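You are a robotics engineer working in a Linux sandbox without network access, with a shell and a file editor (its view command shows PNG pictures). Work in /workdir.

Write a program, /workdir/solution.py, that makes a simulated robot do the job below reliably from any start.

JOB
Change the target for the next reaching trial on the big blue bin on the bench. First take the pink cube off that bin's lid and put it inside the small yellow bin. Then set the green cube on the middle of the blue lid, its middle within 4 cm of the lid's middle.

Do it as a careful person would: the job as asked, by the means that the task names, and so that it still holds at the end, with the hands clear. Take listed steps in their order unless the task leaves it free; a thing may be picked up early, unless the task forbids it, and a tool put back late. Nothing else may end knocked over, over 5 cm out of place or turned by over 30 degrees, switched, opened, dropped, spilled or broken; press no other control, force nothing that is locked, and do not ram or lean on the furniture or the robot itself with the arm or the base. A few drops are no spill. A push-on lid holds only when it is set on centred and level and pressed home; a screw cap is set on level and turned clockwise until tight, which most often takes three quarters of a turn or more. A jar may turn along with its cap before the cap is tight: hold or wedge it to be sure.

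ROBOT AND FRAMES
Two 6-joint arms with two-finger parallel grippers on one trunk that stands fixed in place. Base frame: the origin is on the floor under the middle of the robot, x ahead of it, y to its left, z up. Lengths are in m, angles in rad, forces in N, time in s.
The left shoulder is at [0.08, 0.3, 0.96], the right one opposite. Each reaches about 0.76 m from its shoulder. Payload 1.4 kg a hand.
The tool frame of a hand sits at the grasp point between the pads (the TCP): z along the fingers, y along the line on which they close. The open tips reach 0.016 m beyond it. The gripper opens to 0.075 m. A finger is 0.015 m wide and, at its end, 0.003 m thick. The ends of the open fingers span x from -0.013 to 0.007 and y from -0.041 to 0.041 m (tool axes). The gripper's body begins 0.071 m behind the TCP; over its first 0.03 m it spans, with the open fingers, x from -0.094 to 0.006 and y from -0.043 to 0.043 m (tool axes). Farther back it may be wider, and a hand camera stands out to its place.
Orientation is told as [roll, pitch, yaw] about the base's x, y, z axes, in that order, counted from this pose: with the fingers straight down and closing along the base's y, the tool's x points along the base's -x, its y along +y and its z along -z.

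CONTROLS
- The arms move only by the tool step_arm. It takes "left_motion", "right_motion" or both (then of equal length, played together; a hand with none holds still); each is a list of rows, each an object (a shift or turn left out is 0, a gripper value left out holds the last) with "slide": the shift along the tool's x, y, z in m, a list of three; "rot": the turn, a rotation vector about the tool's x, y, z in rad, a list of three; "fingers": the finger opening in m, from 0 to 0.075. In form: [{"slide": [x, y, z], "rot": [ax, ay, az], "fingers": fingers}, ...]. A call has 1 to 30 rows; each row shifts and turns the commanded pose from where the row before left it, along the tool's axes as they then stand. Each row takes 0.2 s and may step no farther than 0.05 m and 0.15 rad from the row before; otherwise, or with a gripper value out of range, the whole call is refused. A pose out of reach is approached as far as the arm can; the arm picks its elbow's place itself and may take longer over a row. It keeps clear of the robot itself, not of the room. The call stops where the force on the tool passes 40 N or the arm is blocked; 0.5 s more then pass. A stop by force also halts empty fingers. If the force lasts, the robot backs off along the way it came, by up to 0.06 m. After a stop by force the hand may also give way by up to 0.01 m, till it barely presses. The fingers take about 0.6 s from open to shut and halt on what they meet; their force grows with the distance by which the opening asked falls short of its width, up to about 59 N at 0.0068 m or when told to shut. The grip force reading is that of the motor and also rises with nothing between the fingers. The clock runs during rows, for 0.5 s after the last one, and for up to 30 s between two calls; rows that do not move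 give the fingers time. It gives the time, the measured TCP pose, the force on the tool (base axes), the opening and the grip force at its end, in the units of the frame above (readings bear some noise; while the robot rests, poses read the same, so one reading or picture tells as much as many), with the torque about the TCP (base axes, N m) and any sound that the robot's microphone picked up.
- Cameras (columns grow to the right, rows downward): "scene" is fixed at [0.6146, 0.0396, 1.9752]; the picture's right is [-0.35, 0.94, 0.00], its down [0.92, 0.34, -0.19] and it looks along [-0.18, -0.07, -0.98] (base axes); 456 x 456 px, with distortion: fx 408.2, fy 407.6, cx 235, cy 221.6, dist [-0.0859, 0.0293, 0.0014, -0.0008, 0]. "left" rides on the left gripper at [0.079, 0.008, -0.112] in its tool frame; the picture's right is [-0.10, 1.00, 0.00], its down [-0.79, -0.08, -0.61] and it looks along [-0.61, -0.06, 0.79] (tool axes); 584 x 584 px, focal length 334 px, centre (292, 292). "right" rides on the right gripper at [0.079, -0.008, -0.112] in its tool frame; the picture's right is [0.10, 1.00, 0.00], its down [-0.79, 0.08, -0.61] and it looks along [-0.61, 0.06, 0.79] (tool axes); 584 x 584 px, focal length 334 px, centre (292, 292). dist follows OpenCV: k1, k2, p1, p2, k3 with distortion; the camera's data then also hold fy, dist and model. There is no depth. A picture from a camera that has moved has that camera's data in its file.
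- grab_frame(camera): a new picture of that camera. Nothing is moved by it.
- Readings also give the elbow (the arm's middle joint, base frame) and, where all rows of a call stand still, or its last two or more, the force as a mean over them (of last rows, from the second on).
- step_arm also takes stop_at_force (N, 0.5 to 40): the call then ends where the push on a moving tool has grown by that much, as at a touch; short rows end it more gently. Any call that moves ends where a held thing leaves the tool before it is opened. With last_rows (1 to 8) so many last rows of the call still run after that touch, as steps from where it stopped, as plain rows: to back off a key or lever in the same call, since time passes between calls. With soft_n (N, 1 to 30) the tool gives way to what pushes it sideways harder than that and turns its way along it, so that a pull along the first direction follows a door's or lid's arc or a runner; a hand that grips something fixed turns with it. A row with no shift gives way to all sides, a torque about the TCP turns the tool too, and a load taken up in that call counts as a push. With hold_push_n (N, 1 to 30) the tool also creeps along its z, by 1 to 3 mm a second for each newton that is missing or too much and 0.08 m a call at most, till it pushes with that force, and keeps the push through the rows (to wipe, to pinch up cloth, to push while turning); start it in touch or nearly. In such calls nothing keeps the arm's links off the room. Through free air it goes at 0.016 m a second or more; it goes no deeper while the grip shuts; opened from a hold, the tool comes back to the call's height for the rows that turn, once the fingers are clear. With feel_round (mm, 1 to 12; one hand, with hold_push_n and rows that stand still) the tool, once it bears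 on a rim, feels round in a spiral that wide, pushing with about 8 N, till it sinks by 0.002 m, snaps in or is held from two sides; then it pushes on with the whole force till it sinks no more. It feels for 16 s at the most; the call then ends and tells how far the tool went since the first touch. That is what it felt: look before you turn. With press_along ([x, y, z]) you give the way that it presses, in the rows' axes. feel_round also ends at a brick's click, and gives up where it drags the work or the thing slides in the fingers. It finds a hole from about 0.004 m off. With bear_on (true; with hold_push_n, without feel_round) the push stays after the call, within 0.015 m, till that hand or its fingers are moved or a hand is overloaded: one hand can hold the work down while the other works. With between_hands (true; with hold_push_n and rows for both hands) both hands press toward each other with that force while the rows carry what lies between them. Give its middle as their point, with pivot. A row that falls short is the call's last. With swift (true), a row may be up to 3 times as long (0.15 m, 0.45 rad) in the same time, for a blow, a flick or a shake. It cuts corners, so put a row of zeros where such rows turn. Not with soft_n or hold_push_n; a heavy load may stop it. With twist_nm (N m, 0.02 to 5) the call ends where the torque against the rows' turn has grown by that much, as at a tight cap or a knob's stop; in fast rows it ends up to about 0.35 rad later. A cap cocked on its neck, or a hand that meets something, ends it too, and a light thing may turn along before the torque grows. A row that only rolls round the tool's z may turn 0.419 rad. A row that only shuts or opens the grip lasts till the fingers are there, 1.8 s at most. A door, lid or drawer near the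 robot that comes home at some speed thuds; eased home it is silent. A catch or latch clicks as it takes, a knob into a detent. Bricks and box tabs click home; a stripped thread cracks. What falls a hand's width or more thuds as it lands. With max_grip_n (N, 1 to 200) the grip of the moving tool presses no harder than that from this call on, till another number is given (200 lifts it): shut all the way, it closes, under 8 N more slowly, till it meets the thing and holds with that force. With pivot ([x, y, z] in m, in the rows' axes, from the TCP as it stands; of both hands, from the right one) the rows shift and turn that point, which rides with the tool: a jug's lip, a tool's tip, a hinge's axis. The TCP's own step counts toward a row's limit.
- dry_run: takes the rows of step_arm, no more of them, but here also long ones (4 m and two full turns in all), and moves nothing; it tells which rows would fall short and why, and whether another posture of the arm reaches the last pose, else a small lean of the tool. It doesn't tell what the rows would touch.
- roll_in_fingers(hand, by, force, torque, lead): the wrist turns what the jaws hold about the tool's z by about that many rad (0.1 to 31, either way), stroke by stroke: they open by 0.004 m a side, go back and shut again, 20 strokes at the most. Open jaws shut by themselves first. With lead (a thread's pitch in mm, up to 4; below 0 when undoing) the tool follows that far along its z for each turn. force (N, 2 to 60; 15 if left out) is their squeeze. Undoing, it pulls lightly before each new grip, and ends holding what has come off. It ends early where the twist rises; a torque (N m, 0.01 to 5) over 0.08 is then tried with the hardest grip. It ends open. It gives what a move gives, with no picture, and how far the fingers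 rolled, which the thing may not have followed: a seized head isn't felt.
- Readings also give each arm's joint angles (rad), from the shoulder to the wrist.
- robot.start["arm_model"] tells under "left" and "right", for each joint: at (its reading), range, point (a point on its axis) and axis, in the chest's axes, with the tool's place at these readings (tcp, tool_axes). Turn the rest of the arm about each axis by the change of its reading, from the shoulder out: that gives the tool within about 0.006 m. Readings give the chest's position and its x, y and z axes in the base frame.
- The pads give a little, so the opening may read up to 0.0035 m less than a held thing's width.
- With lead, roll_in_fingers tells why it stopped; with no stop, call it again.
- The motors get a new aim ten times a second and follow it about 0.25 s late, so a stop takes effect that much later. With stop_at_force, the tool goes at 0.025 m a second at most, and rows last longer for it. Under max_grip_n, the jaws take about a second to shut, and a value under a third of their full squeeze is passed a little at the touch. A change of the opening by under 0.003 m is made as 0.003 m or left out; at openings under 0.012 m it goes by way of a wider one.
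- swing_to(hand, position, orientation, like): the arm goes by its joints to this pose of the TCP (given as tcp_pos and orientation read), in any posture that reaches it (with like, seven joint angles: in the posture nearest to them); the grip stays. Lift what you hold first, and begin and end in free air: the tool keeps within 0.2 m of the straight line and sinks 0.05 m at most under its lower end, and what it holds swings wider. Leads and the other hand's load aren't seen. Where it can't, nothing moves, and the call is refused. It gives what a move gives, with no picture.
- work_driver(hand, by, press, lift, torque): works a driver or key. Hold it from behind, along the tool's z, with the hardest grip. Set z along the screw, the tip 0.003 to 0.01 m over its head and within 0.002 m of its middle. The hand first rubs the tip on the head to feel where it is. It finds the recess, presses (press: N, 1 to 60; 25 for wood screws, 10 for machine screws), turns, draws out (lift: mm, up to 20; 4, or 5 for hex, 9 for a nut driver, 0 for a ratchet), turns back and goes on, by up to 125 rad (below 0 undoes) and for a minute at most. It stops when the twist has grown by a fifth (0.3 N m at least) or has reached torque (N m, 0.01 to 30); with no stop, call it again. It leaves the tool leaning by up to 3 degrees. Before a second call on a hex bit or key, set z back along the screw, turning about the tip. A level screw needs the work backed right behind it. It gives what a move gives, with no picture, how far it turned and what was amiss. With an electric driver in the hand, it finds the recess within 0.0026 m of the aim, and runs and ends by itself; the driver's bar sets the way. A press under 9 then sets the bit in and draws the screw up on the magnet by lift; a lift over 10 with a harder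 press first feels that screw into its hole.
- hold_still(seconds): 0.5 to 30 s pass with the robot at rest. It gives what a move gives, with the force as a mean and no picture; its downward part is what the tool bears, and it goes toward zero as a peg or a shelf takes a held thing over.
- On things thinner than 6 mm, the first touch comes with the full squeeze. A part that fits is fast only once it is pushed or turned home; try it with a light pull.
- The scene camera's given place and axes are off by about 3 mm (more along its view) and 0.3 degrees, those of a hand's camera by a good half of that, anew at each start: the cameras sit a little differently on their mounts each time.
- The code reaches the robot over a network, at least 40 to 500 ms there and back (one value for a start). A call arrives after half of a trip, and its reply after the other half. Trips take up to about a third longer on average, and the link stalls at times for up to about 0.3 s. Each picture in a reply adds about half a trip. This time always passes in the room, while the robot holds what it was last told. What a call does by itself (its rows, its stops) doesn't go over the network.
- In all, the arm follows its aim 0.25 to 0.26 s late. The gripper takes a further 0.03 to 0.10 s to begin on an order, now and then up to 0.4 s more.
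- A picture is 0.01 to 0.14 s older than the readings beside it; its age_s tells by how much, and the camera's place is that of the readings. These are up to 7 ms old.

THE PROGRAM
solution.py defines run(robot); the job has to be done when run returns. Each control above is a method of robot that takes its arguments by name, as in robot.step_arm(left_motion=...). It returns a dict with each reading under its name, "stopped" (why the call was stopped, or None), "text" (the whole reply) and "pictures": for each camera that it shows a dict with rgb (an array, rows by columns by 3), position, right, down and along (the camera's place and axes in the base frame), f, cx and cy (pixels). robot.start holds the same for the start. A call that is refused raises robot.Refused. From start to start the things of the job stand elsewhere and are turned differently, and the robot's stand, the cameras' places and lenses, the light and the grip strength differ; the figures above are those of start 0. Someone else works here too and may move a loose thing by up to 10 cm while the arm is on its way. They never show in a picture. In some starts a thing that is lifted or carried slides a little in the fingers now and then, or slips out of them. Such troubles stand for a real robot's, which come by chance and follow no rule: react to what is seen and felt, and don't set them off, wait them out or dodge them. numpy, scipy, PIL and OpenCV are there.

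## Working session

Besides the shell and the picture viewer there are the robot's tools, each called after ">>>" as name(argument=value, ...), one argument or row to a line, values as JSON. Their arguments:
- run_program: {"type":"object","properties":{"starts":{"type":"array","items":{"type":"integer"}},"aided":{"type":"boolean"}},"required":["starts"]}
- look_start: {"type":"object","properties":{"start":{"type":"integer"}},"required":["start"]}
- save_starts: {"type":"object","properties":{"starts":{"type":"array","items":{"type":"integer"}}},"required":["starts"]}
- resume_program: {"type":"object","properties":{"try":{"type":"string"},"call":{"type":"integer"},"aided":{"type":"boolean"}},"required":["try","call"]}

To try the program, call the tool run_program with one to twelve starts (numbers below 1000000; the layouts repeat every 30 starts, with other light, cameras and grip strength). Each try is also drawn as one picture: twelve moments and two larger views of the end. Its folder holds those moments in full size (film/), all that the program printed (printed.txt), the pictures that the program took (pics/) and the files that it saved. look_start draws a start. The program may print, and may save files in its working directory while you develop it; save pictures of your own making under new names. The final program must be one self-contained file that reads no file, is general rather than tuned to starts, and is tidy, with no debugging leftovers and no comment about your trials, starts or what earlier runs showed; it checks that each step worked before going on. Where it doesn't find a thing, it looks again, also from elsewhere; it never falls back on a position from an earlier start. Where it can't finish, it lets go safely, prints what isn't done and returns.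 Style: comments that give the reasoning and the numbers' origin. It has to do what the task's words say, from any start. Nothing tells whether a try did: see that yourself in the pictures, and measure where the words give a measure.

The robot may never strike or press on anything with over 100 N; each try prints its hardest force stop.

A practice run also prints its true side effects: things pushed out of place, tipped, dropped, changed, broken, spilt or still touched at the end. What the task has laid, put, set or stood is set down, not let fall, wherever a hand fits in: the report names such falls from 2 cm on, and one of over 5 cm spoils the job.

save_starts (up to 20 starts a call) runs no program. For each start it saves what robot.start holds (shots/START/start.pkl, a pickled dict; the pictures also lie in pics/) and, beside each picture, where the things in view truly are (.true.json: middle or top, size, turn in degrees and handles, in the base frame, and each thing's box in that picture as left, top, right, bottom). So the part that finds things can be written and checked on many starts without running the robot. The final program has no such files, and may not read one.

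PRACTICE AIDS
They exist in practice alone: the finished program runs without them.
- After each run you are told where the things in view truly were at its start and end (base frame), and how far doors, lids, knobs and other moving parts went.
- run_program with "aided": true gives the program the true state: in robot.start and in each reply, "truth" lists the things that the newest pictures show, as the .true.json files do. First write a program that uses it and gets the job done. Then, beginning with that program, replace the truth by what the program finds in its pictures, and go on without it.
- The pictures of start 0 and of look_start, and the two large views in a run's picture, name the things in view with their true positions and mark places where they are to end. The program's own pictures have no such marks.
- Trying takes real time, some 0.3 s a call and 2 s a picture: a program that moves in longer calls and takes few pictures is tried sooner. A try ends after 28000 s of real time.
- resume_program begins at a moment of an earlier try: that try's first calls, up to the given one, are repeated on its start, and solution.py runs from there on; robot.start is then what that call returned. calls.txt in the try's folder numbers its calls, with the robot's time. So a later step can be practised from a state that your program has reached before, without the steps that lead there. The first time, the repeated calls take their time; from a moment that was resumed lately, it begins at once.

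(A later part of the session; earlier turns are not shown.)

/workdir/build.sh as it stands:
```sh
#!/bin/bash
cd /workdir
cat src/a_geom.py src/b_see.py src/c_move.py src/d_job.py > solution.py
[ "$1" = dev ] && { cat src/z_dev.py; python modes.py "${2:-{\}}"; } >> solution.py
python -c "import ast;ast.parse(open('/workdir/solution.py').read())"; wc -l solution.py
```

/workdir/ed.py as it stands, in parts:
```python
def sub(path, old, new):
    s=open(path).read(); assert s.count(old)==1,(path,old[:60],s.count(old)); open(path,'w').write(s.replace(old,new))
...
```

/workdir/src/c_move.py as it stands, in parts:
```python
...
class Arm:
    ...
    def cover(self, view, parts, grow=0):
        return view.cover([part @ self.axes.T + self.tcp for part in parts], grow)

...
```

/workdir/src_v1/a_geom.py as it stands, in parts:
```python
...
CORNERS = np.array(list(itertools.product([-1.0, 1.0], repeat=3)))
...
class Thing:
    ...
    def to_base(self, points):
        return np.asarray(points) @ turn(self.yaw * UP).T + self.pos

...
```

```bash
cd /workdir && cat src/d_job.py
```

```text
# ---------------------------------------------------------------- the job

GRIP_FORCE = 12.0    # N: ample for a cube of a few grams, and gentle on it
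STEPS = {"pink": "putting the pink cube into the yellow bin", "green": "setting the green cube on the lid's middle"}
MIDDLE_WITHIN = 0.027  # the 4 cm asked for, less what the scene camera may be off by

# For the left arm (mirrored for the right): out of the scene camera's way, and places higher
# than the lid from which to look over the lid and down at the bench.
PARK = np.array([0.27, 0.45, 1.12, np.radians(30), STEEP])
LOOKOUTS = np.array([[0.36, 0.22, 1.14, np.radians(-25), np.radians(58)],
                     [0.36, 0.05, 1.14, np.radians(-25), np.radians(56)],
                     [0.29, 0.30, 1.08, np.radians(0), np.radians(72)],
                     [0.44, 0.30, 1.10, np.radians(0), np.radians(66)],
                     [0.30, 0.36, 1.08, np.radians(25), np.radians(70)]])


class Job:
    def __init__(self, robot):
        self.robot, self.world = robot, World()
        self.arms = [Arm(robot, side, self.world) for side in ("left", "right")]
        self.left_to_do = ["pink", "green"]
        self.scene = None
        self.attempt = None  # the arm and the pose that it is making for

    # ---- finding things

    def park(self, but=None):
        for arm in self.arms:
            goal = PARK * [1, arm.sign, 1, arm.sign, 1]
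            if arm is not but and stride(arm.where() - goal) > 0.03:
                arm.travel(goal)

    def read_scene(self, picture):
        """Find both bins in the fixed camera's picture; tell whether it showed them."""
        self.scene = View(picture)
        lid = find_lid(self.scene)
        self.world.lid = lid or self.world.lid
        box = find_box(self.scene, self.world.lid) if self.world.lid else None
        if box is not None:
            # From above, the two ends look much alike. The hand's camera tells them apart later.
            self.world.box = Thing(box.pos, wrap(box.yaw, np.pi))
        return lid is not None and box is not None

    def survey(self):
        self.park()
        for _ in range(3):
            if self.read_scene(self.robot.grab_frame(camera="scene")["pictures"]["scene"]):
                break
        if self.world.lid is None and not any(self.search_lid(*seen) for seen in self.look_around()):
            raise Setback("The blue bin is not to be seen.")
        if self.world.box is None and not any(self.sight_box(*seen) for seen in self.look_around()):
            raise Setback("The yellow bin is not to be seen.")

    def look_around(self):
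        for arm in self.arms:
            self.park(but=arm)
            for lookout in LOOKOUTS:
                pose = lookout * [1, arm.sign, 1, arm.sign, 1]
                if np.isfinite(arm.strain(pose[None], arm.opening)[0]):
                    arm.travel(pose)
                    yield arm, arm.look()

    def look_into_box(self, arm):
        """From above the yellow bin, where a held cube doesn't hide the bin's front end."""
        box = self.world.box
        back, swing, dip = grid([0.03, 0.05, 0.08], np.radians([0, -12, 12]), np.radians([60, 55, 50]))
        poses = np.c_[box.to_base(np.outer(back, [-1, 0, 0]) + 1.03 * UP), wrap(box.yaw, np.pi) + swing, dip]
        cost = arm.strain(poses, arm.opening) + back / 0.04 + np.abs(swing) / 0.2 + (STEEP - dip) / 0.1
        cost += shortfall(arm.room(poses, arm.opening, gap=TRAVEL_GAP), 1.2, 0.1)
        if np.isfinite(cost.min()):
            arm.travel(poses[np.argmin(cost)])
            yield arm, arm.look()

    def spot(self, colour):
        """Look for a cube in the scene picture: on the lid, then near where it last was."""
        view, world = self.scene, self.world
        places = [(view.cover([world.lid.to_base(lid_ring(0.035, LID_Z + CUBE / 2))]), LID_Z)]
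        last = world.cubes.get(colour)
        if last is not None:
            # A cube that has fallen rolls a hand's width or two.
            around = block([-0.25, -0.25, 0], [0.25, 0.25, 0]) + np.r_[last.pos[:2], BENCH_Z]
            near = view.cover([around]) > view.hidden
            if colour == "green":  # a pale green cube of the yellow bin's own would be mistaken for it
                near &= view.cover([world.box.to_base(part) for part in YELLOW_BIN], 3) == 0
            places.append((near, BENCH_Z))
        for region, z in places:
            middle = spot_cube(view, colour, region, z + CUBE / 2)
            if middle is not None:
                middle[2] = world.floor_under(middle) + CUBE / 2
                return Thing(middle, last.yaw if last else world.lid.yaw)
        return None

    def locate(self, colour):
        last, cube = self.world.cubes.get(colour), self.spot(colour)
        if cube is not None:
            self.world.cubes[colour] = cube
            return
        # The walls or the blue bin may hide the yellow bin's floor from the scene camera.
        first = self.look_into_box(self.arms[0]) if last is not None and self.in_box(last.pos) else []
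        if not any(self.search_cube(*seen, colour) for seen in itertools.chain(first, self.look_around())):
            raise Setback(f"The {colour} cube is not to be seen.")

    def search_lid(self, arm, view):
        """Find the blue bin anywhere in a hand's picture; tell whether it is there."""
        for mask in blobs(blue_mask(view, 0.18) > view.hidden, 20000)[:1]:
            seen = view.on_level(pixels_of(mask)[::50], RIM_Z)
            reach = np.linalg.norm(seen - view.pos, axis=1)
            # A pixel covers an area of the lid that grows with the cube of its distance.
            middle = np.average(seen, 0, reach**3 * (reach < 0.7) + 1e-9) * [1, 1, 0]
            outline, fits = outer_outline(view, mask), []
            for yaw in np.radians([0, 45, 90, 135]):
                lid = Target(Thing(middle, yaw), BLUE_BIN, outline, (0.1, 0.1, 1e-4, 0.4, 0.3))
                fits.append((lid, *fit_hand_view(view, arm.where()[:3], [lid])))
            lid, twist, shift = max(fits, key=lambda fit: fit[0].share)
            if lid.share > 0.75 and len(outline) > 80 and arm.plausible(twist, shift):
                arm.learn(twist, shift)
                self.world.lid = lid.thing
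                return True
        return False

    def sight_lid(self, arm, view, cube=None):
        """Learn the hand's error from the lid's edge, and from a cube if one is given."""
        lid = Target(self.world.lid, BLUE_BIN, lid_outline(view, self.world.lid), (0.004, 0.004, 1e-4, 0.005, 0.3))
        twist, shift = fit_hand_view(view, arm.where()[:3], [lid, cube] if cube else [lid])
        fits = cube.share > 0.7 and (lid.share > 0.5 or len(lid.outline) < 30) if cube else lid.share > 0.6
        fits = fits and arm.plausible(twist, shift)
        if fits:
            arm.learn(twist, shift)
        return fits

    def fit_cube(self, arm, view, colour, mask, guess, doubt):
        # A mask's border is good to a pixel. A turn looks much like its mirror image, so the
        # fit keeps near the turn that is known.
        cube = Target(guess, [CUBE_POINTS], cube_outline(view, mask), (doubt, doubt, 0.001, 0.15, 1.0))
        hand, view.hidden = view.hidden, view.hidden | view.cover([guess.to_base(CUBE_POINTS)], 8) | dilate(mask, 5)
        fits = len(cube.outline) > 30 and self.sight_lid(arm, view, cube)
        view.hidden = hand
        if fits:
            self.world.cubes[colour] = cube.thing
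        return fits

    def sight_cube(self, arm, view, colour):
        """Measure a cube where it is expected; tell whether it shows there at all."""
        cube = self.world.cubes[colour]
        near = view.cover([cube.to_base(CORNERS * 0.045)])
        # At 0.2 m, the 6 degrees by which the hand may be off come to 2 cm.
        masks = [mask for mask in cube_patches(view, colour, near)
                 if np.linalg.norm(view.project(cube.pos)[0] - pixels_of(mask).mean(0))
                 < 0.03 * view.focal[0] / np.linalg.norm(cube.pos - view.pos)]
        return any(self.fit_cube(arm, view, colour, mask, cube, 0.005) for mask in masks) or bool(masks)

    def search_cube(self, arm, view, colour):
        """Find a cube anywhere in a hand's picture; tell whether it is there."""
        world = self.world
        last = world.cubes.get(colour, world.lid)
        found = [(mask, place_by_size(view, mask)) for mask in cube_patches(view, colour)]
        for mask, middle in sorted(found, key=lambda patch: np.linalg.norm(patch[1] - last.pos)):
            rest = np.r_[middle[:2], world.floor_under(middle) + CUBE / 2]
            # The cube has to stand on something, and the yellow bin has greenish cubes of its own.
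            stands = abs(middle[2] - rest[2]) < 0.015 + 0.15 * np.linalg.norm(middle - view.pos)
            if stands and not (colour == "green" and self.in_box(rest)):
                if self.fit_cube(arm, view, colour, mask, Thing(rest, last.yaw), 0.05):
                    return True
        return False

    def sight_box(self, arm, view, search=True):
        """Measure the yellow bin and what lies in it, where it is expected or else anywhere."""
        world = self.world
        for mask in blobs(yellow_mask(view) > view.hidden, 3000)[:2]:
            outline = box_outline(view, mask)
            guesses = [(world.box, (0.01, 0.01, 1e-4, 0.05, 0.3))] if world.box else []
            if search:
                # The near end may be out of the picture, so the bin may lie nearer than its pixels.
                middle = np.median(view.on_level(pixels_of(mask)[::20], BOX_LIP_Z), axis=0) * [1, 1, 0]
                ahead = view.axes[:, 2] * [1, 1, 0]
                guesses += [(Thing(middle - short * ahead, arm.where()[3] + by), (0.04, 0.04, 1e-4, 0.2, 0.3))
                            for by in (0, 0.5, -0.5, np.pi, np.pi / 2, -np.pi / 2) for short in (0.05, 0)]
            for guess, spread in guesses:
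                box = Target(guess, YELLOW_BIN, outline, spread)
                twist, shift = fit_hand_view(view, arm.where()[:3], [box])
                if box.share > 0.82 and len(outline) > 80 and arm.plausible(twist, shift):
                    view.correct(arm.where()[:3], twist, shift)
                    arm.learn(twist, shift)
                    world.box = box.thing
                    world.contents = np.vstack([world.contents, box_contents(view, box.thing)])
                    return True
        return False

    # ---- where the cubes go: rows of x, y, z of the surface, and a cost

    def in_box(self, point):
        return self.world.floor_under(point) == BOX_FLOOR_Z

    def is_home(self, colour):
        middle = self.world.cubes[colour].pos
        if colour == "pink":
            return self.in_box(middle)
        return middle[2] > LID_Z and np.linalg.norm((middle - self.world.lid.pos)[:2]) < MIDDLE_WITHIN

    def free(self, colour, points, costs):
        """Those spots that leave a cube's width and a finger's to other cubes."""
        others = [cube.pos for name, cube in self.world.cubes.items() if name != colour]
        others = np.vstack([self.world.box.to_base(self.world.contents), *others, np.zeros(3)])
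        gap = cKDTree(others).query(points + CUBE / 2 * UP)[0]
        return np.c_[points, costs + shortfall(gap, 0.05, 0.008)]

    def home_spots(self, colour):
        if colour == "pink":
            x, y = grid(np.arange(-0.06, 0.07, 0.012), [-0.012, 0, 0.012])
            floor = np.c_[x, y, np.full(len(x), BOX_FLOOR_Z)]
            return self.free(colour, self.world.box.to_base(floor), ((x - 0.04) / 0.06)**2 + (y / 0.02)**2)
        # The middle, or a little short of it where the arm is at full stretch.
        short = np.array([0, 0.006, 0.012])
        return self.free(colour, self.world.lid.pos + np.outer(short, [-1, 0, 0]) + LID_Z * UP, (short / 0.008)**2)

    def spots_near(self, colour, middle):
        x, y = grid(*[[-0.02, 0, 0.02]] * 2)
        points = middle + np.c_[x, y, np.full(9, -CUBE / 2)]
        return self.free(colour, points, (x**2 + y**2) / 0.02**2)

    def choose(self, colour):
        """The arm, its grip, and the spot and heading for a relay (None where none is needed)."""
        cube, lid = self.world.cubes[colour], self.world.lid
        homes = {arm: plan_place(arm, Load(colour, GRIP_OFFSET, None), self.home_spots(colour)) for arm in self.arms}
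        taker = min(self.arms, key=lambda arm: homes[arm].cost)
        if np.isinf(homes[taker].cost):
            raise Setback(f"No arm reaches the {colour} cube's place.")
        giver, = [arm for arm in self.arms if arm is not taker]
        dip = min(homes[taker].pose[4], STEEP)
        direct = plan_grip(taker, colour, cube, dip)
        grip = plan_grip(giver, colour, cube, STEEP) if direct.cost > 3 else Plan()
        if grip.cost + 1 < direct.cost:
            # The other arm first brings the cube to the near corner of the lid, which both reach.
            x, y = grid([-0.12, -0.10, -0.08], taker.sign * np.arange(0.07, 0.23, 0.03))
            spots = self.free(colour, lid.pos + np.c_[x, y, np.full(len(x), LID_Z)], np.zeros(len(x)))
            cost, spot, heading = plan_relay(colour, giver, grip.pose[4], taker, dip, spots)
            if cost + 1 < direct.cost:
                return giver, grip, (spot, heading)
        if np.isinf(direct.cost):
            raise Setback(f"No arm reaches the {colour} cube.")
        return taker, direct, None

    # ---- picking up and setting down

    def pick(self, arm, colour, plan):
        cubes = self.world.cubes
        if abs(arm.opening - plan.opening) > 0.004:
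            arm.set_fingers(plan.opening)
        self.attempt = arm, plan.pose
        arm.travel(plan.standoff)
        if not self.sight_cube(arm, arm.look(), colour) or np.linalg.norm(cubes[colour].pos - plan.cube) > 0.03:
            raise Setback(f"The {colour} cube is not where it was seen.")
        # What the picture has taught about the hand's error changes what the arm can reach.
        plan = plan_grip(arm, colour, cubes[colour], plan.pose[4], plan.pose[3], [plan.opening])
        if np.isinf(plan.cost):
            raise Setback(f"The {arm.side} arm can't reach the {colour} cube.")
        if stride(arm.where() - plan.standoff) > 0.025:
            arm.travel(plan.standoff)
        self.close_in(arm, colour, plan)
        offset = arm.true_axes().T @ (cubes[colour].pos - arm.where()[:3]) * [1, 0, 1]
        arm.set_fingers(0.0, max_grip_n=GRIP_FORCE)
        if not holds_cube(arm.opening):
            if arm.opening > CUBE:  # gripped across its edges
                cubes[colour].yaw = arm.where()[3] + np.pi / 4
            self.let_go(arm, plan)
            raise Setback(f"The fingers didn't get the {colour} cube by its faces.")
        arm.load = Load(colour, offset, arm.where()[4])
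        arm.follow([plan.standoff], step=0.01)

    def close_in(self, arm, colour, plan):
        """Bring the open fingers round the cube, looking again halfway and there."""
        def pose(share):
            moved = np.r_[self.world.cubes[colour].pos - plan.cube, 0, 0]
            return plan.pose + moved + share * (plan.standoff - plan.pose)

        def look_again():
            if arm.sees(arm.where(), self.world.cubes[colour].pos):
                if not self.sight_cube(arm, arm.look(), colour) or stride(pose(0) - plan.pose) > 0.018:
                    arm.follow([plan.standoff], step=0.01)
                    raise Setback(f"The {colour} cube is no longer before the fingers.")
        arm.follow([pose(0.035 / np.linalg.norm((plan.standoff - plan.pose)[:3]))], step=0.008)
        look_again()
        arm.settle(pose(0))
        look_again()
        if stride(arm.where() - pose(0)) > 0.005:
            arm.settle(pose(0))

    def let_go(self, arm, plan):
        arm.load = None
        arm.set_fingers(plan.opening)
        arm.follow([plan.standoff], step=0.01)

    def measure_box(self, arm):
        self.world.contents = np.zeros((0, 3))
        if not any(self.sight_box(*seen) for seen in itertools.chain(self.look_into_box(arm), self.look_around())):
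            raise Setback("The hands don't see the yellow bin.")

    def place(self, arm, spots, heading=None):
        """Set the held cube down on one of the spots that the function `spots` gives."""
        load, measured = arm.load, False
        boxed = self.in_box(spots()[0, :3])
        for _ in range(5):
            if boxed and not measured:
                self.measure_box(arm)
            plan = plan_place(arm, load, spots(), heading)
            if np.isinf(plan.cost):
                raise Setback(f"The {arm.side} arm can't set the {load.colour} cube down there.")
            self.attempt = arm, plan.pose
            if measured and stride(arm.where() - plan.standoff) < 0.04:
                break
            arm.travel(plan.standoff)
            heading = plan.pose[3]
            measured = self.sight_box(arm, arm.look(), search=False) if boxed else self.sight_lid(arm, arm.look())
            if not measured and not boxed:
                self.read_scene(self.robot.grab_frame(camera="scene")["pictures"]["scene"])
        else:
            raise Setback(f"The place for the {load.colour} cube doesn't stay where it is seen.")
        way = plan.standoff - plan.pose
        arm.follow([plan.standoff] * boxed + [plan.pose + way * 0.025 / np.linalg.norm(way[:3])], step=0.01)
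        # The cube may have slid on the way down.
        arm.look()
        arm.lower(np.r_[plan.cube - axes_of(plan.pose) @ load.offset, plan.pose[3:]])
        middle = arm.where()[:3] + arm.true_axes() @ load.offset
        self.world.cubes[load.colour] = Thing(np.r_[middle[:2], self.world.floor_under(middle) + CUBE / 2], plan.pose[3])
        self.let_go(arm, plan)

    def carry(self, colour):
        arm, grip, relay = self.choose(colour)
        self.park(but=arm)
        self.pick(arm, colour, grip)
        if relay is None:
            self.place(arm, lambda: self.home_spots(colour))
        else:
            self.place(arm, lambda: relay[0], relay[1])
        self.attempt = None

    def put_back(self):
        """After a setback, whatever is still held goes back to where it was taken from."""
        for arm in self.arms:
            if arm.load:
                colour = arm.load.colour
                self.place(arm, lambda: self.spots_near(colour, self.world.cubes[colour].pos))

    def step(self):
        """Look, and make the next move that the job needs; tell whether it is done."""
        self.put_back()
        self.survey()
        self.left_to_do = ["pink", "green"]
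        for colour in ("green", "pink"):
            cube = self.spot(colour)
            if cube is not None:
                self.world.cubes[colour] = cube
        for colour in ("pink", "green"):
            self.locate(colour)
            if not self.is_home(colour):
                self.carry(colour)
                return False
            self.left_to_do.remove(colour)
        self.park()
        return True


    def attend(self, action):
        """Do an action. If it meets a setback, say so, and shun that way of doing it next time."""
        try:
            return action()
        except (Setback, self.robot.Refused) as why:
            print(why)
            if self.attempt:
                arm, pose = self.attempt
                arm.shunned.append(pose)
                self.attempt = None
            return False


def run(robot):
    job = Job(robot)
    job.read_scene(robot.start["pictures"]["scene"])
    # An undisturbed job takes up to five rounds.
    if any(job.attend(job.step) for _ in range(14)):
        print("Done: the pink cube is in the yellow bin and the green one on the middle of the lid.")
        return
    for action in (job.put_back, job.put_back, job.put_back, job.park):
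        job.attend(action)
    print("Not done:", "; ".join(STEPS[colour] for colour in job.left_to_do) or "moving the hands clear")
```

```bash
cd /workdir && cat src/z_dev.py modes.py lib.py ed.py t39.py; ls runs
```

```text
# ======== development logging only
import pickle, traceback, time as _time
_run = run
def run(robot):
    np.set_printoptions(precision=1, suppress=True, linewidth=200)
    T = open('trace.txt', 'w'); LOG = []; st = {'t': 0, 'n': 0, 'truth': robot.start.get('truth')}
    def say(*a): print('%6.1f #%d' % (st['t'], st['n']), *a, file=T, flush=True)
    def q(p): return '[%.0f %.0f %.0f h%.0f d%.0f]' % (*(p[:3] * 1e3), *np.degrees(p[3:]))
    mode = MODES.get('%.4f' % robot.start['pictures']['scene']['position'][0], {}); say('mode', mode)
    def blind(pics):
        if mode.get('blind') and 'scene' in pics: pics['scene'] = dict(pics['scene'], rgb=np.full_like(pics['scene']['rgb'], 128))
    blind(robot.start['pictures'])
    class Rb:
        Refused = robot.Refused; start = robot.start
        def __getattr__(s, name):
            def f(**k):
                r = getattr(robot, name)(**k); st['n'] += 1
                blind(r.get('pictures') or {})
                st['t'] = r.get('time', st['t'])
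                if r.get('truth'): st['truth'] = r['truth']
                if name == 'grab_frame':
                    c = k['camera']; LOG.append(dict(cam=c, pic=r['pictures'][c], truth=r.get('truth'), reading=st.get('last'), t=st['t'], n=st['n']))
                    say('PIC', len(LOG) - 1, c)
                else:
                    st['last'] = {a: b for a, b in r.items() if a not in ('truth', 'pictures')}
                    extra = [l for l in r['text'].split('\n') if not l.startswith(('time', 'left_', 'right_', 'chest', 'truth', 'stops so')) and 'allow a turn' not in l]
                    if r['stopped'] or extra: say('  !!', r['stopped'], str(extra)[:300])
                return r
            return f
    def hook(cls, name, after):
        old = getattr(cls, name)
        def f(self, *a, **k):
            try: r = old(self, *a, **k)
            except Setback as e:
                say(name, 'SETBACK', e); raise
            after(self, r, *a, **k); return r
        setattr(cls, name, f)
    def tr(colour):
        t = st['truth']
        if not t: return ''
        w = J[0].world.cubes.get(colour)
        c = [x for x in t if x['name'] == 'cube']
        if not c or w is None: return ''
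        c = min(c, key=lambda x: np.linalg.norm(np.array(x['centre']) - w.pos))
        return 'vs truth %s yaw %.0f' % ((w.pos - c['centre']) * 1e3, np.degrees(wrap(w.yaw - np.radians(c['yaw']), np.pi / 2)))
    def fol(a, r, corners, **k):
        g = corners[-1]; e = a.where() - g; L = st['last']
        say(a.side, 'go', *[q(c) for c in corners], 'err', e[:3] * 1e3, np.degrees(e[3:]), 'F', np.array(L[a.side + '_force']), 'op %.1f' % (a.opening * 1e3), 'sl %.0f' % (a.slack(g) * 1e3))
    hook(Arm, 'play', lambda a, r, c, st_, tr_: fol(a, r, c))
    hook(Arm, 'follow', lambda *a, **k: None)
    hook(Arm, 'travel', lambda *a, **k: None)
    hook(Arm, 'set_fingers', lambda a, r, o, **k: say(a.side, 'fingers', o, '-> %.1f' % (a.opening * 1e3), st['last'][a.side + '_finger_force']))
    def lk(a, r):
        LOG[-1].update(twist=a.twist, shift=a.shift, load=a.load and vars(a.load), world=pickle.dumps({k: (vars(v) if isinstance(v, Thing) else {c: vars(x) for c, x in v.items()} if isinstance(v, dict) else v) for k, v in vars(a.world).items()}))
    hook(Arm, 'look', lk)
    hook(Arm, 'learn', lambda a, r, t, s: say('   learn', np.degrees(t), s * 1e3, '=>', np.degrees(a.twist), a.shift * 1e3))
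    _fit = fit_hand_view
    def fit(view, tcp, targets):
        r = _fit(view, tcp, targets); say('   fit', *['%.2f/%d' % (t.share, len(t.outline)) for t in targets], np.degrees(r[0]), r[1] * 1e3); return r
    globals()['fit_hand_view'] = fit
    hook(Arm, 'measure_load', lambda a, r, v: say('   held', a.load.offset * 1e3))
    hook(Job, 'fit_cube', lambda j, r, a, v, c, *w: say('   cube', c, r, *((j.world.cubes[c].pos * 1e3, '%.0f' % np.degrees(j.world.cubes[c].yaw), 'in tool', a.true_axes().T @ (j.world.cubes[c].pos - a.where()[:3]) * 1e3, tr(c)) if r else ())))
    hook(Job, 'sight_box', lambda j, r, a, v, search=True: say('   box', r, *((j.world.box.pos * 1e3, '%.0f' % np.degrees(j.world.box.yaw), len(j.world.contents)) if r else ())))
    hook(Job, 'read_scene', lambda j, r, p: say('scene', r, *[(np.round(t.pos[:2] * 1e3).tolist(), round(np.degrees(t.yaw))) for t in (j.world.lid, j.world.box) if t]))
    hook(Job, 'locate', lambda j, r, c: say('located', c, j.world.cubes[c].pos * 1e3, tr(c)))
    hook(Job, 'choose', lambda j, r, c: say('CHOOSE', c, r[0].side, 'cost %.1f' % r[1].cost, q(r[1].pose), 'relay', None if r[2] is None else (r[2][0][0] * 1e3, round(np.degrees(r[2][1])))))
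    hook(Job, 'pick', lambda j, r, a, c, p: say('PICKED', c, a.load.offset * 1e3))
    hook(Job, 'place', lambda j, r, *a: say('PLACED'))
    hook(Job, 'search_lid', lambda j, r, a, v: say('   lid', r, *((j.world.lid.pos * 1e3, '%.1f' % np.degrees(j.world.lid.yaw)) if r else ())))
    _send = Arm.send
    def send(a, rows, **o):
        d = mode.get('drop')
        if d and a.load and a.load.colour == d[0] and len(rows) > 6:
            p, R = a.tcp.copy(), a.axes.copy()
            for i, row in enumerate(rows):
                p = p + R @ row.get('slide', [0, 0, 0]); R = R @ turn(row.get('rot', [0, 0, 0]))
                if eval(d[1], dict(globals(), p=p, w=a.world)):
                    say('FORCED DROP at', p * 1e3); mode.pop('drop')
                    rows = rows[:i + 1] + [{'fingers': 0.05}, {}, {'fingers': 0.0}, {}, {}]
                    l, a.load = a.load, None; _send(a, rows); a.load = l; a.aim = a.tcp, a.axes
                    return _send(a, [{}])
        return _send(a, rows, **o)
    Arm.send = send
    _choose = Job.choose
    def choose(j, c):
        d = mode.get('stale')
        if d and d[0] == c: j.world.cubes[c].pos += d[1]; j.world.cubes[c].yaw += d[2]; mode.pop('stale')
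        return _choose(j, c)
    Job.choose = choose
    _mb = Job.measure_box
    def mb(j, a):
        d = mode.pop('box', None)
        if d: j.world.box = Thing(j.world.box.pos + d[0], j.world.box.yaw + d[1])
        return _mb(j, a)
    Job.measure_box = mb
    J = []
    _init = Job.__init__
    def init(j, r): _init(j, r); J.append(j)
    Job.__init__ = init
    try: _run(Rb())
    except Exception:
        traceback.print_exc(file=T); print(traceback.format_exc()[-600:])
    say('END cpu %.0f' % _time.process_time())
    pickle.dump(LOG, open('log.pkl', 'wb'))
import pickle,sys
M=eval(sys.argv[1]) if len(sys.argv)>1 else {}
out={'%.4f'%pickle.load(open(f'/workdir/shots/{s}/start.pkl','rb'))['pictures']['scene']['position'][0]:m for s,m in M.items()}
print('\nMODES =',repr(out))
import pickle,json,glob,time,sys
exec(open('/workdir/src/a_geom.py').read()+open('/workdir/src/b_see.py').read()+open('/workdir/src/c_move.py').read()+open('/workdir/src/d_job.py').read())
from PIL import Image
def load(s,c='scene'):
    d=pickle.load(open(f'/workdir/shots/{s}/start.pkl','rb'));t=json.load(open(f'/workdir/shots/{s}/pics/000_{c}.true.json'))['things']
    return d,t
def truth(t):
    cu=[x for x in t if x['name']=='cube'];pn=[x for x in t if x['name']=='rover bin lid panel'][0]['top'];b=[x for x in t if x['name']=='cube bin'][0]
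    return Thing(np.array([pn[0],pn[1]-.008,0]),0),Thing(np.r_[b['centre'][:2],0],np.radians(b['yaw']-90)),[Thing(np.array(c['centre'])-[0,0,.0005],np.radians(c['yaw'])) for c in cu]
def mont(ims,n,f='/tmp/a.png'):
    ims=[np.clip(i,0,255).astype(np.uint8) for i in ims]
    while len(ims)%n: ims.append(np.zeros_like(ims[0]))
    Image.fromarray(np.vstack([np.hstack(ims[i:i+n]) for i in range(0,len(ims),n)])).save(f)
def draw(im,mask,col):
    cv2.drawContours(im,cv2.findContours(mask,cv2.RETR_EXTERNAL,cv2.CHAIN_APPROX_NONE)[0],-1,col,1)
np.set_printoptions(precision=1,suppress=True,linewidth=200)
def pose(r,side):
    return np.array(r[side+'_tcp_pos']),Rotation.from_euler('xyz',r[side+'_orientation']).as_matrix()@np.diag([-1.,1,-1])
class FakeRobot:
    def __init__(s,start): s.start=start
_S0={}
def replay(run,i):
    """(job, arm, view) as they stood when picture i of a run was taken"""
    key=run
    if key not in _S0: _S0[key]=pickle.load(open(f'/workdir/runs/{run}/log.pkl','rb'))
    e=_S0[key][i];s=int(run.split('start')[1])
    d=pickle.load(open(f'/workdir/shots/{s if s<90 else s%30}/start.pkl','rb'))
    rb=FakeRobot(d);job=Job(rb);w=pickle.loads(e['world'])
    for k,v in w.items():
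        if k in('lid','box'): v=v and Thing(**v)
        if k=='cubes': v={c:Thing(**x) for c,x in v.items()}
        setattr(job.world,k,v)
    arm=job.arms[e['cam']=='right'];arm.note(e['reading']);arm.twist,arm.shift=e['twist'],e['shift']
    arm.mount=arm.axes.T@(np.array(e['pic']['position'])-arm.tcp)
    arm.load=e['load'] and Load(**e['load'])
    rb.grab_frame=lambda camera:{'pictures':{camera:e['pic']}}
    return job,arm,e
def dots(im,view,dirs,col):
    for p in dirs*view.focal+view.centre: cv2.circle(im,(int(round(p[0])),int(round(p[1]))),1,col,-1)
def sub(path, old, new):
    s=open(path).read(); assert s.count(old)==1,(path,old[:60],s.count(old)); open(path,'w').write(s.replace(old,new))
def between(path, a, b, new):
    s=open(path).read(); assert s.count(a)==1,(a,s.count(a)); i=s.index(a); j=s.index(b,i) if b else len(s); open(path,'w').write(s[:i]+new+s[j:])
A,B,C,D,Z=['src/%s.py'%n for n in ('a_geom','b_see','c_move','d_job','z_dev')]
from lib import *
def ring(hx,hy,r,z):
    c=[]
    for q,s in enumerate([(1,1),(-1,1),(-1,-1),(1,-1)]):
        a=np.linspace(0,np.pi/2,7)+q*np.pi/2;c.append((np.array([hx,hy])-r)*s+r*np.c_[np.cos(a),np.sin(a)])
    g=np.vstack([np.vstack([a,np.linspace(a[-1],b[0],12)]) for a,b in zip(c,c[1:]+c[:1])]);return np.c_[g,np.full(len(g),z)]
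def parts(p):
    return [np.vstack([lid_ring(0.006, RIM_Z), lid_ring(0, RIM_Z - 0.008), lid_ring(0, p[0])]),block([-p[1],-p[2],p[3]],[p[1],p[2],1.055]),
      np.vstack([ring(p[4],p[5],p[8],1.03),ring(p[6],p[7],p[8],BENCH_Z)])]
data=[]
for run,idx,xy in [('012_start21',[3,4,5,6,7,8,9],(.61,-.15))]:
  for i in idx:
    job,arm,e=replay(run,i);arm.twist=np.zeros(3);arm.shift=np.zeros(3);v=arm.look();lid=Thing(np.r_[xy,0],0.)
    m=blobs(blue_mask(v,.18)>v.hidden,3000)[0];d=outer_outline(v,m);data.append((v,arm.tcp,lid,d,e))
p0=np.array([1.032,.07,.318,1.035,.181,.28,.155,.255,.04])
def cam(v,tcp,x): R=turn(x[:3]);return tcp+x[3:6]+R@(v.pos-tcp),R@v.axes
def er(x):
    P=parts(x[:9]);return np.concatenate([outline_error(d,[lid.to_base(q) for q in P],*cam(v,tcp,x[9+6*k:15+6*k]))*v.focal[0]+.5 for k,(v,tcp,lid,d,e) in enumerate(data)])
x=robust_fit(er,np.r_[p0,np.zeros(6*len(data))],np.r_[[.015]*9,np.tile([.04,.04,.015,.004,.004,.006],len(data))],(20,8,3),.6)
print(x[:9]*1e3,agreement(er(x),4));print(x[9:].reshape(-1,6)*[57,57,57,1e3,1e3,1e3])
ims=[]
for k,(v,tcp,lid,d,e) in enumerate(data):
    v.pos,v.axes=cam(v,tcp,x[9+6*k:15+6*k]);im=e['pic']['rgb'].copy();draw(im,v.cover([lid.to_base(q) for q in parts(x[:9])]),(0,255,0));dots(im,v,d,(255,0,0));ims.append(im[::-1,::-1][130:])
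mont([ims[i] for i in (0,1,2,3,5,6)],3)
003_start1
007_start0
007_start1
007_start11
007_start15
007_start25
007_start37
007_start39
007_start4
008_start1
008_start4
009_start0
009_start11
009_start15
009_start2
009_start20
009_start25
009_start3
009_start4
010_start1
010_start15
010_start2
010_start20
010_start25
010_start5
010_start6
010_start9
011_start10
011_start12
011_start13
011_start14
011_start16
011_start17
011_start18
011_start19
011_start7
011_start8
012_start21
012_start22
012_start23
012_start24
012_start26
012_start27
012_start28
012_start29
```

```bash
cd /workdir && cp -r src src_v2 && sed -i 's/\[3,4,5,6,7,8,9\]/[3,4,5,6,8,9]/; s/(0,1,2,3,5,6)/(0,1,2,3,4,5)/' t39.py && python t39.py; cut -c1-150 runs/012_start21/trace.txt | head -60
```

```text
[1038.3   78.1  316.3 1045.9  156.9  279.7  140.4  238.9   24.3] 0.5981500513874615
[[-2.2 -7.  -0.2  2.2 -0.1  5.6]
 [-4.8 -4.9 -0.3  0.7 -3.6  8.8]
 [-0.8 -6.3  0.5  1.9  1.   4.2]
 [ 1.4 -2.3  0.8  1.2  2.2  1.6]
 [-0.4  1.9 -0.6 -5.  -2.2  0.6]
 [-2.3 -6.8 -0.1  2.2 -0.9  5.3]]
   0.0 #0 mode {'blind': 1}
   0.0 #0 scene False
   4.1 #1 left go [303 298 1032 h-1 d79] [295 336 1054 h7 d72] [270 450 1120 h30 d60] err [-0.5 -1.  -1.7] [0.1 0.2] F [-1.3 -1.8 -2.1] op 75.0 sl 17
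   7.7 #2 right go [238 -462 1034 h-0 d78] [246 -459 1055 h-8 d71] [270 -450 1120 h-30 d60] err [-0.4  0.6 -3.4] [0.2 0.6] F [-1.  -1.3 -2. ] op 75.0 
   7.7 #3 PIC 0 scene
   7.7 #3 scene False
   7.7 #4 PIC 1 scene
   7.7 #4 scene False
   7.7 #5 PIC 2 scene
   7.7 #5 scene False
  12.9 #6 left go [337 277 1135 h-11 d59] [360 220 1140 h-25 d58] err [-1.3  1.6 -2.2] [0.4 0.6] F [-2.6  1.8 -3.7] op 75.0 sl 15
  12.9 #7 PIC 3 left
  12.9 #7    fit 0.66/183 [-3.4 -4.1 -0.1] [-0.1  0.1  4.3]
  12.9 #7    fit 0.54/183 [-0.  -2.2 -0.1] [0.  0.1 1.6]
  12.9 #7    fit 0.53/183 [-0.4 -1.7 -0. ] [0.  0.1 0.8]
  12.9 #7    fit 0.54/183 [-0.8 -1.1  0.1] [0.  0.1 0. ]
  12.9 #7    lid False
  16.4 #8 left go [360 93 1139 h-25 d57] [360 50 1140 h-25 d56] err [0.  2.8 0.6] [-0.1  0. ] F [-1.5  3.6 -3.5] op 75.0 sl 13
  16.4 #9 PIC 4 left
  16.4 #9    fit 0.34/151 [-1.  -1.1 -0. ] [ 0.  -0.   0.8]
  16.4 #9    fit 0.47/151 [-0.6  0.  -0.1] [0.1 0.1 1.3]
  16.4 #9    fit 0.48/151 [-0.7  0.1 -0. ] [0.1 0.1 1.4]
  16.4 #9    fit 0.45/151 [-0.8  0.1  0.1] [0.1 0.1 1.4]
  16.4 #9    lid False
  21.4 #10 left go [337 134 1121 h-17 d50] [313 218 1100 h-8 d55] [290 300 1080 h0 d72] err [ 0.4 -0.2 -0.7] [ 0.4 -0.2] F [-1.9 -0.5 -2.6] op 75.0 sl
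  21.4 #11 PIC 5 left
  21.4 #11    fit 0.06/144 [ 0.  0. -0.] [0.1 0.1 0.1]
  21.4 #11    fit 0.24/144 [ 0.1 -0.3 -0. ] [ 0.2 -0.1  1.9]
  21.4 #11    fit 0.04/144 [-0.   0.1  0. ] [-0.1 -0.2  0.1]
  21.4 #11    fit 0.24/144 [ 0.2 -0.4 -0. ] [ 0.1 -0.   1. ]
  21.4 #11    lid False
  25.2 #12 left go [333 300 1088 h0 d70] [417 300 1100 h0 d66] [440 300 1100 h0 d66] err [-1.5  0.5  0.9] [0.1 0.1] F [-6.7 -0.3 -6. ] op 75.0 sl 9
  25.2 #13 PIC 6 left
  25.2 #13    fit 0.49/135 [-0.9  1.1  0.1] [ 0.1 -0.1  0.9]
  25.2 #13    fit 0.56/135 [-0.9  0.4  0.1] [ 0.1 -0.2  1.6]
  25.2 #13    fit 0.53/135 [-0.3 -0.3 -0. ] [ 0.  -0.1  0.9]
  25.2 #13    fit 0.52/135 [-0.6  0.4  0. ] [ 0.  -0.1  0.9]
  25.2 #13    lid False
  29.4 #14 left go [416 300 1101 h0 d66] [383 314 1096 h6 d67] [300 360 1080 h25 d70] err [ 1.8 -0.2  1.1] [-0.2 -0.2] F [1.5 0.  2. ] op 75.0 sl 14
  29.4 #15 PIC 7 left
  29.4 #15    lid False
  31.9 #16 left go [270 450 1120 h30 d60] err [-1.6 -1.8 -3.7] [0.2 0.8] F [ 0.8 -1.1 -0.9] op 75.0 sl 17
  36.5 #17 right go [337 -277 1134 h11 d59] [360 -220 1140 h25 d58] err [-0.3 -0.9 -1. ] [-0.6  0.1] F [-4.3 -0.8 -7.3] op 75.0 sl 15
  36.5 #18 PIC 8 right
  36.5 #18    fit 0.74/175 [-0.1  0.5  0. ] [-0.1 -0.  -0.7]
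  36.5 #18    fit 0.71/175 [-0.2  0.5  0.1] [-0.1 -0.  -0.8]
  36.5 #18    fit 0.51/175 [-1.6 -1.  -0. ] [-0.2 -0.1 -5.2]
  36.5 #18    fit 0.75/175 [ 1.2  0.9 -0.1] [-0.1 -0.  -0.4]
  36.5 #18    learn [ 1.2  0.9 -0.1] [-0.1 -0.  -0.4] => [ 1.2  0.9 -0.1] [-0.1 -0.  -0.4]
  36.5 #18    lid True [641.5 -89.3   0. ] 174.4
  41.9 #19 right go [337 -278 1134 h11 d59] [270 -450 1120 h-30 d60] err [0.4 1.9 1.8] [ 0.5 -0. ] F [0.5 0.3 0.3] op 75.0 sl 20
  46.5 #20 left go [337 277 1134 h-11 d59] [360 220 1140 h-25 d58] err [-3.   1.3 -1.5] [0.6 0.5] F [-0.9  1.1 -2. ] op 75.0 sl 15
  46.5 #21 PIC 9 left
  46.5 #21    fit 0.88/145 [ 2.2 -2.3 -0.1] [-0.1  0.   6.5]
  46.5 #21    learn [ 2.2 -2.3 -0.1] [-0.1  0.   6.5] => [ 2.2 -2.3 -0.1] [-0.1  0.   6.5]
  46.5 #21    box True [510.3 304.4  -0. ] -10 7
  48.7 #22 left go [360 220 1140 h-25 d58] err [-1.9 -0.5  3.6] [ 0.2 -0.6] F [-0.3 -1.2  0.1] op 75.0 sl 14
  48.7 #23 PIC 10 left
  48.7 #23    fit 0.95/40 1.00/31 [-2.3 -5.8  0. ] [ 0.2 -0.   4.6]
  48.7 #23    cube pink False
```

View /tmp/a.png

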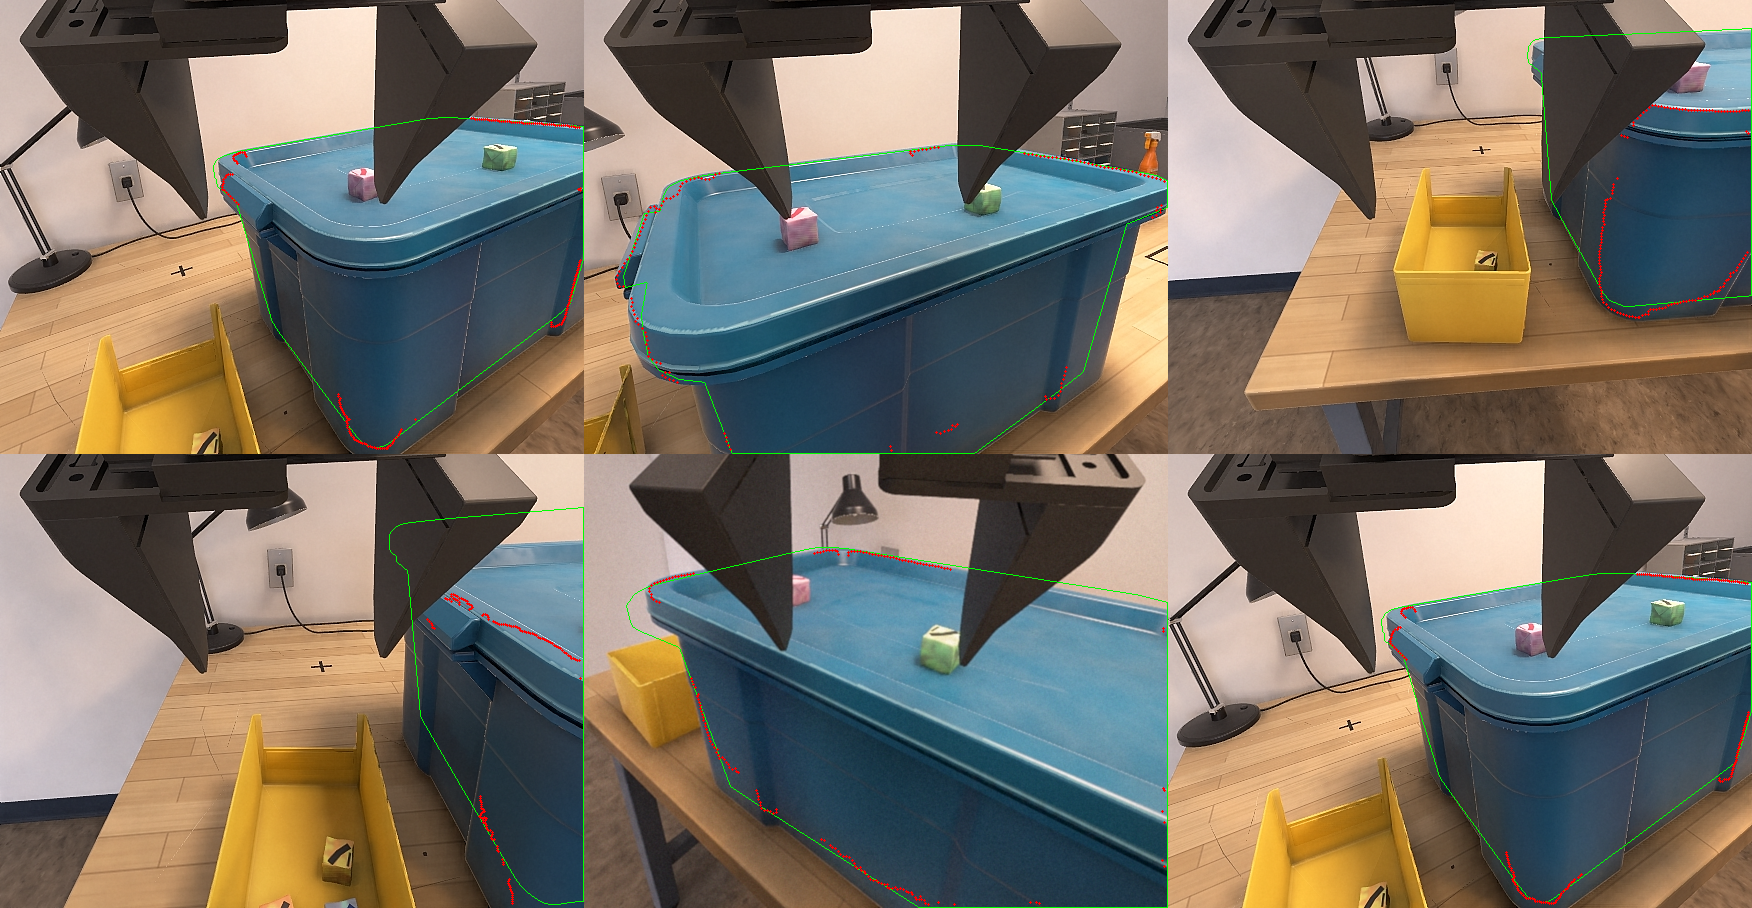

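```bash
cd /workdir && python - <<'E'
from ed import *
sub(D,'''        near = view.cover([cube.to_base(CORNERS * 0.045)])
        # At 0.2 m, the 6 degrees by which the hand may be off come to 2 cm.
''','''        near = view.cover([cube.to_base(CORNERS * 0.06)])
        # At 0.25 m, the 6 degrees by which the hand may be off come to 26 mm; the scene camera adds 15 mm.
''')
sub(D,"< 0.03 * view.focal[0] / np.linalg.norm(cube.pos - view.pos)]","< 0.045 * view.focal[0] / np.linalg.norm(cube.pos - view.pos)]")
E
./build.sh dev
```

```text
1398 solution.py
```

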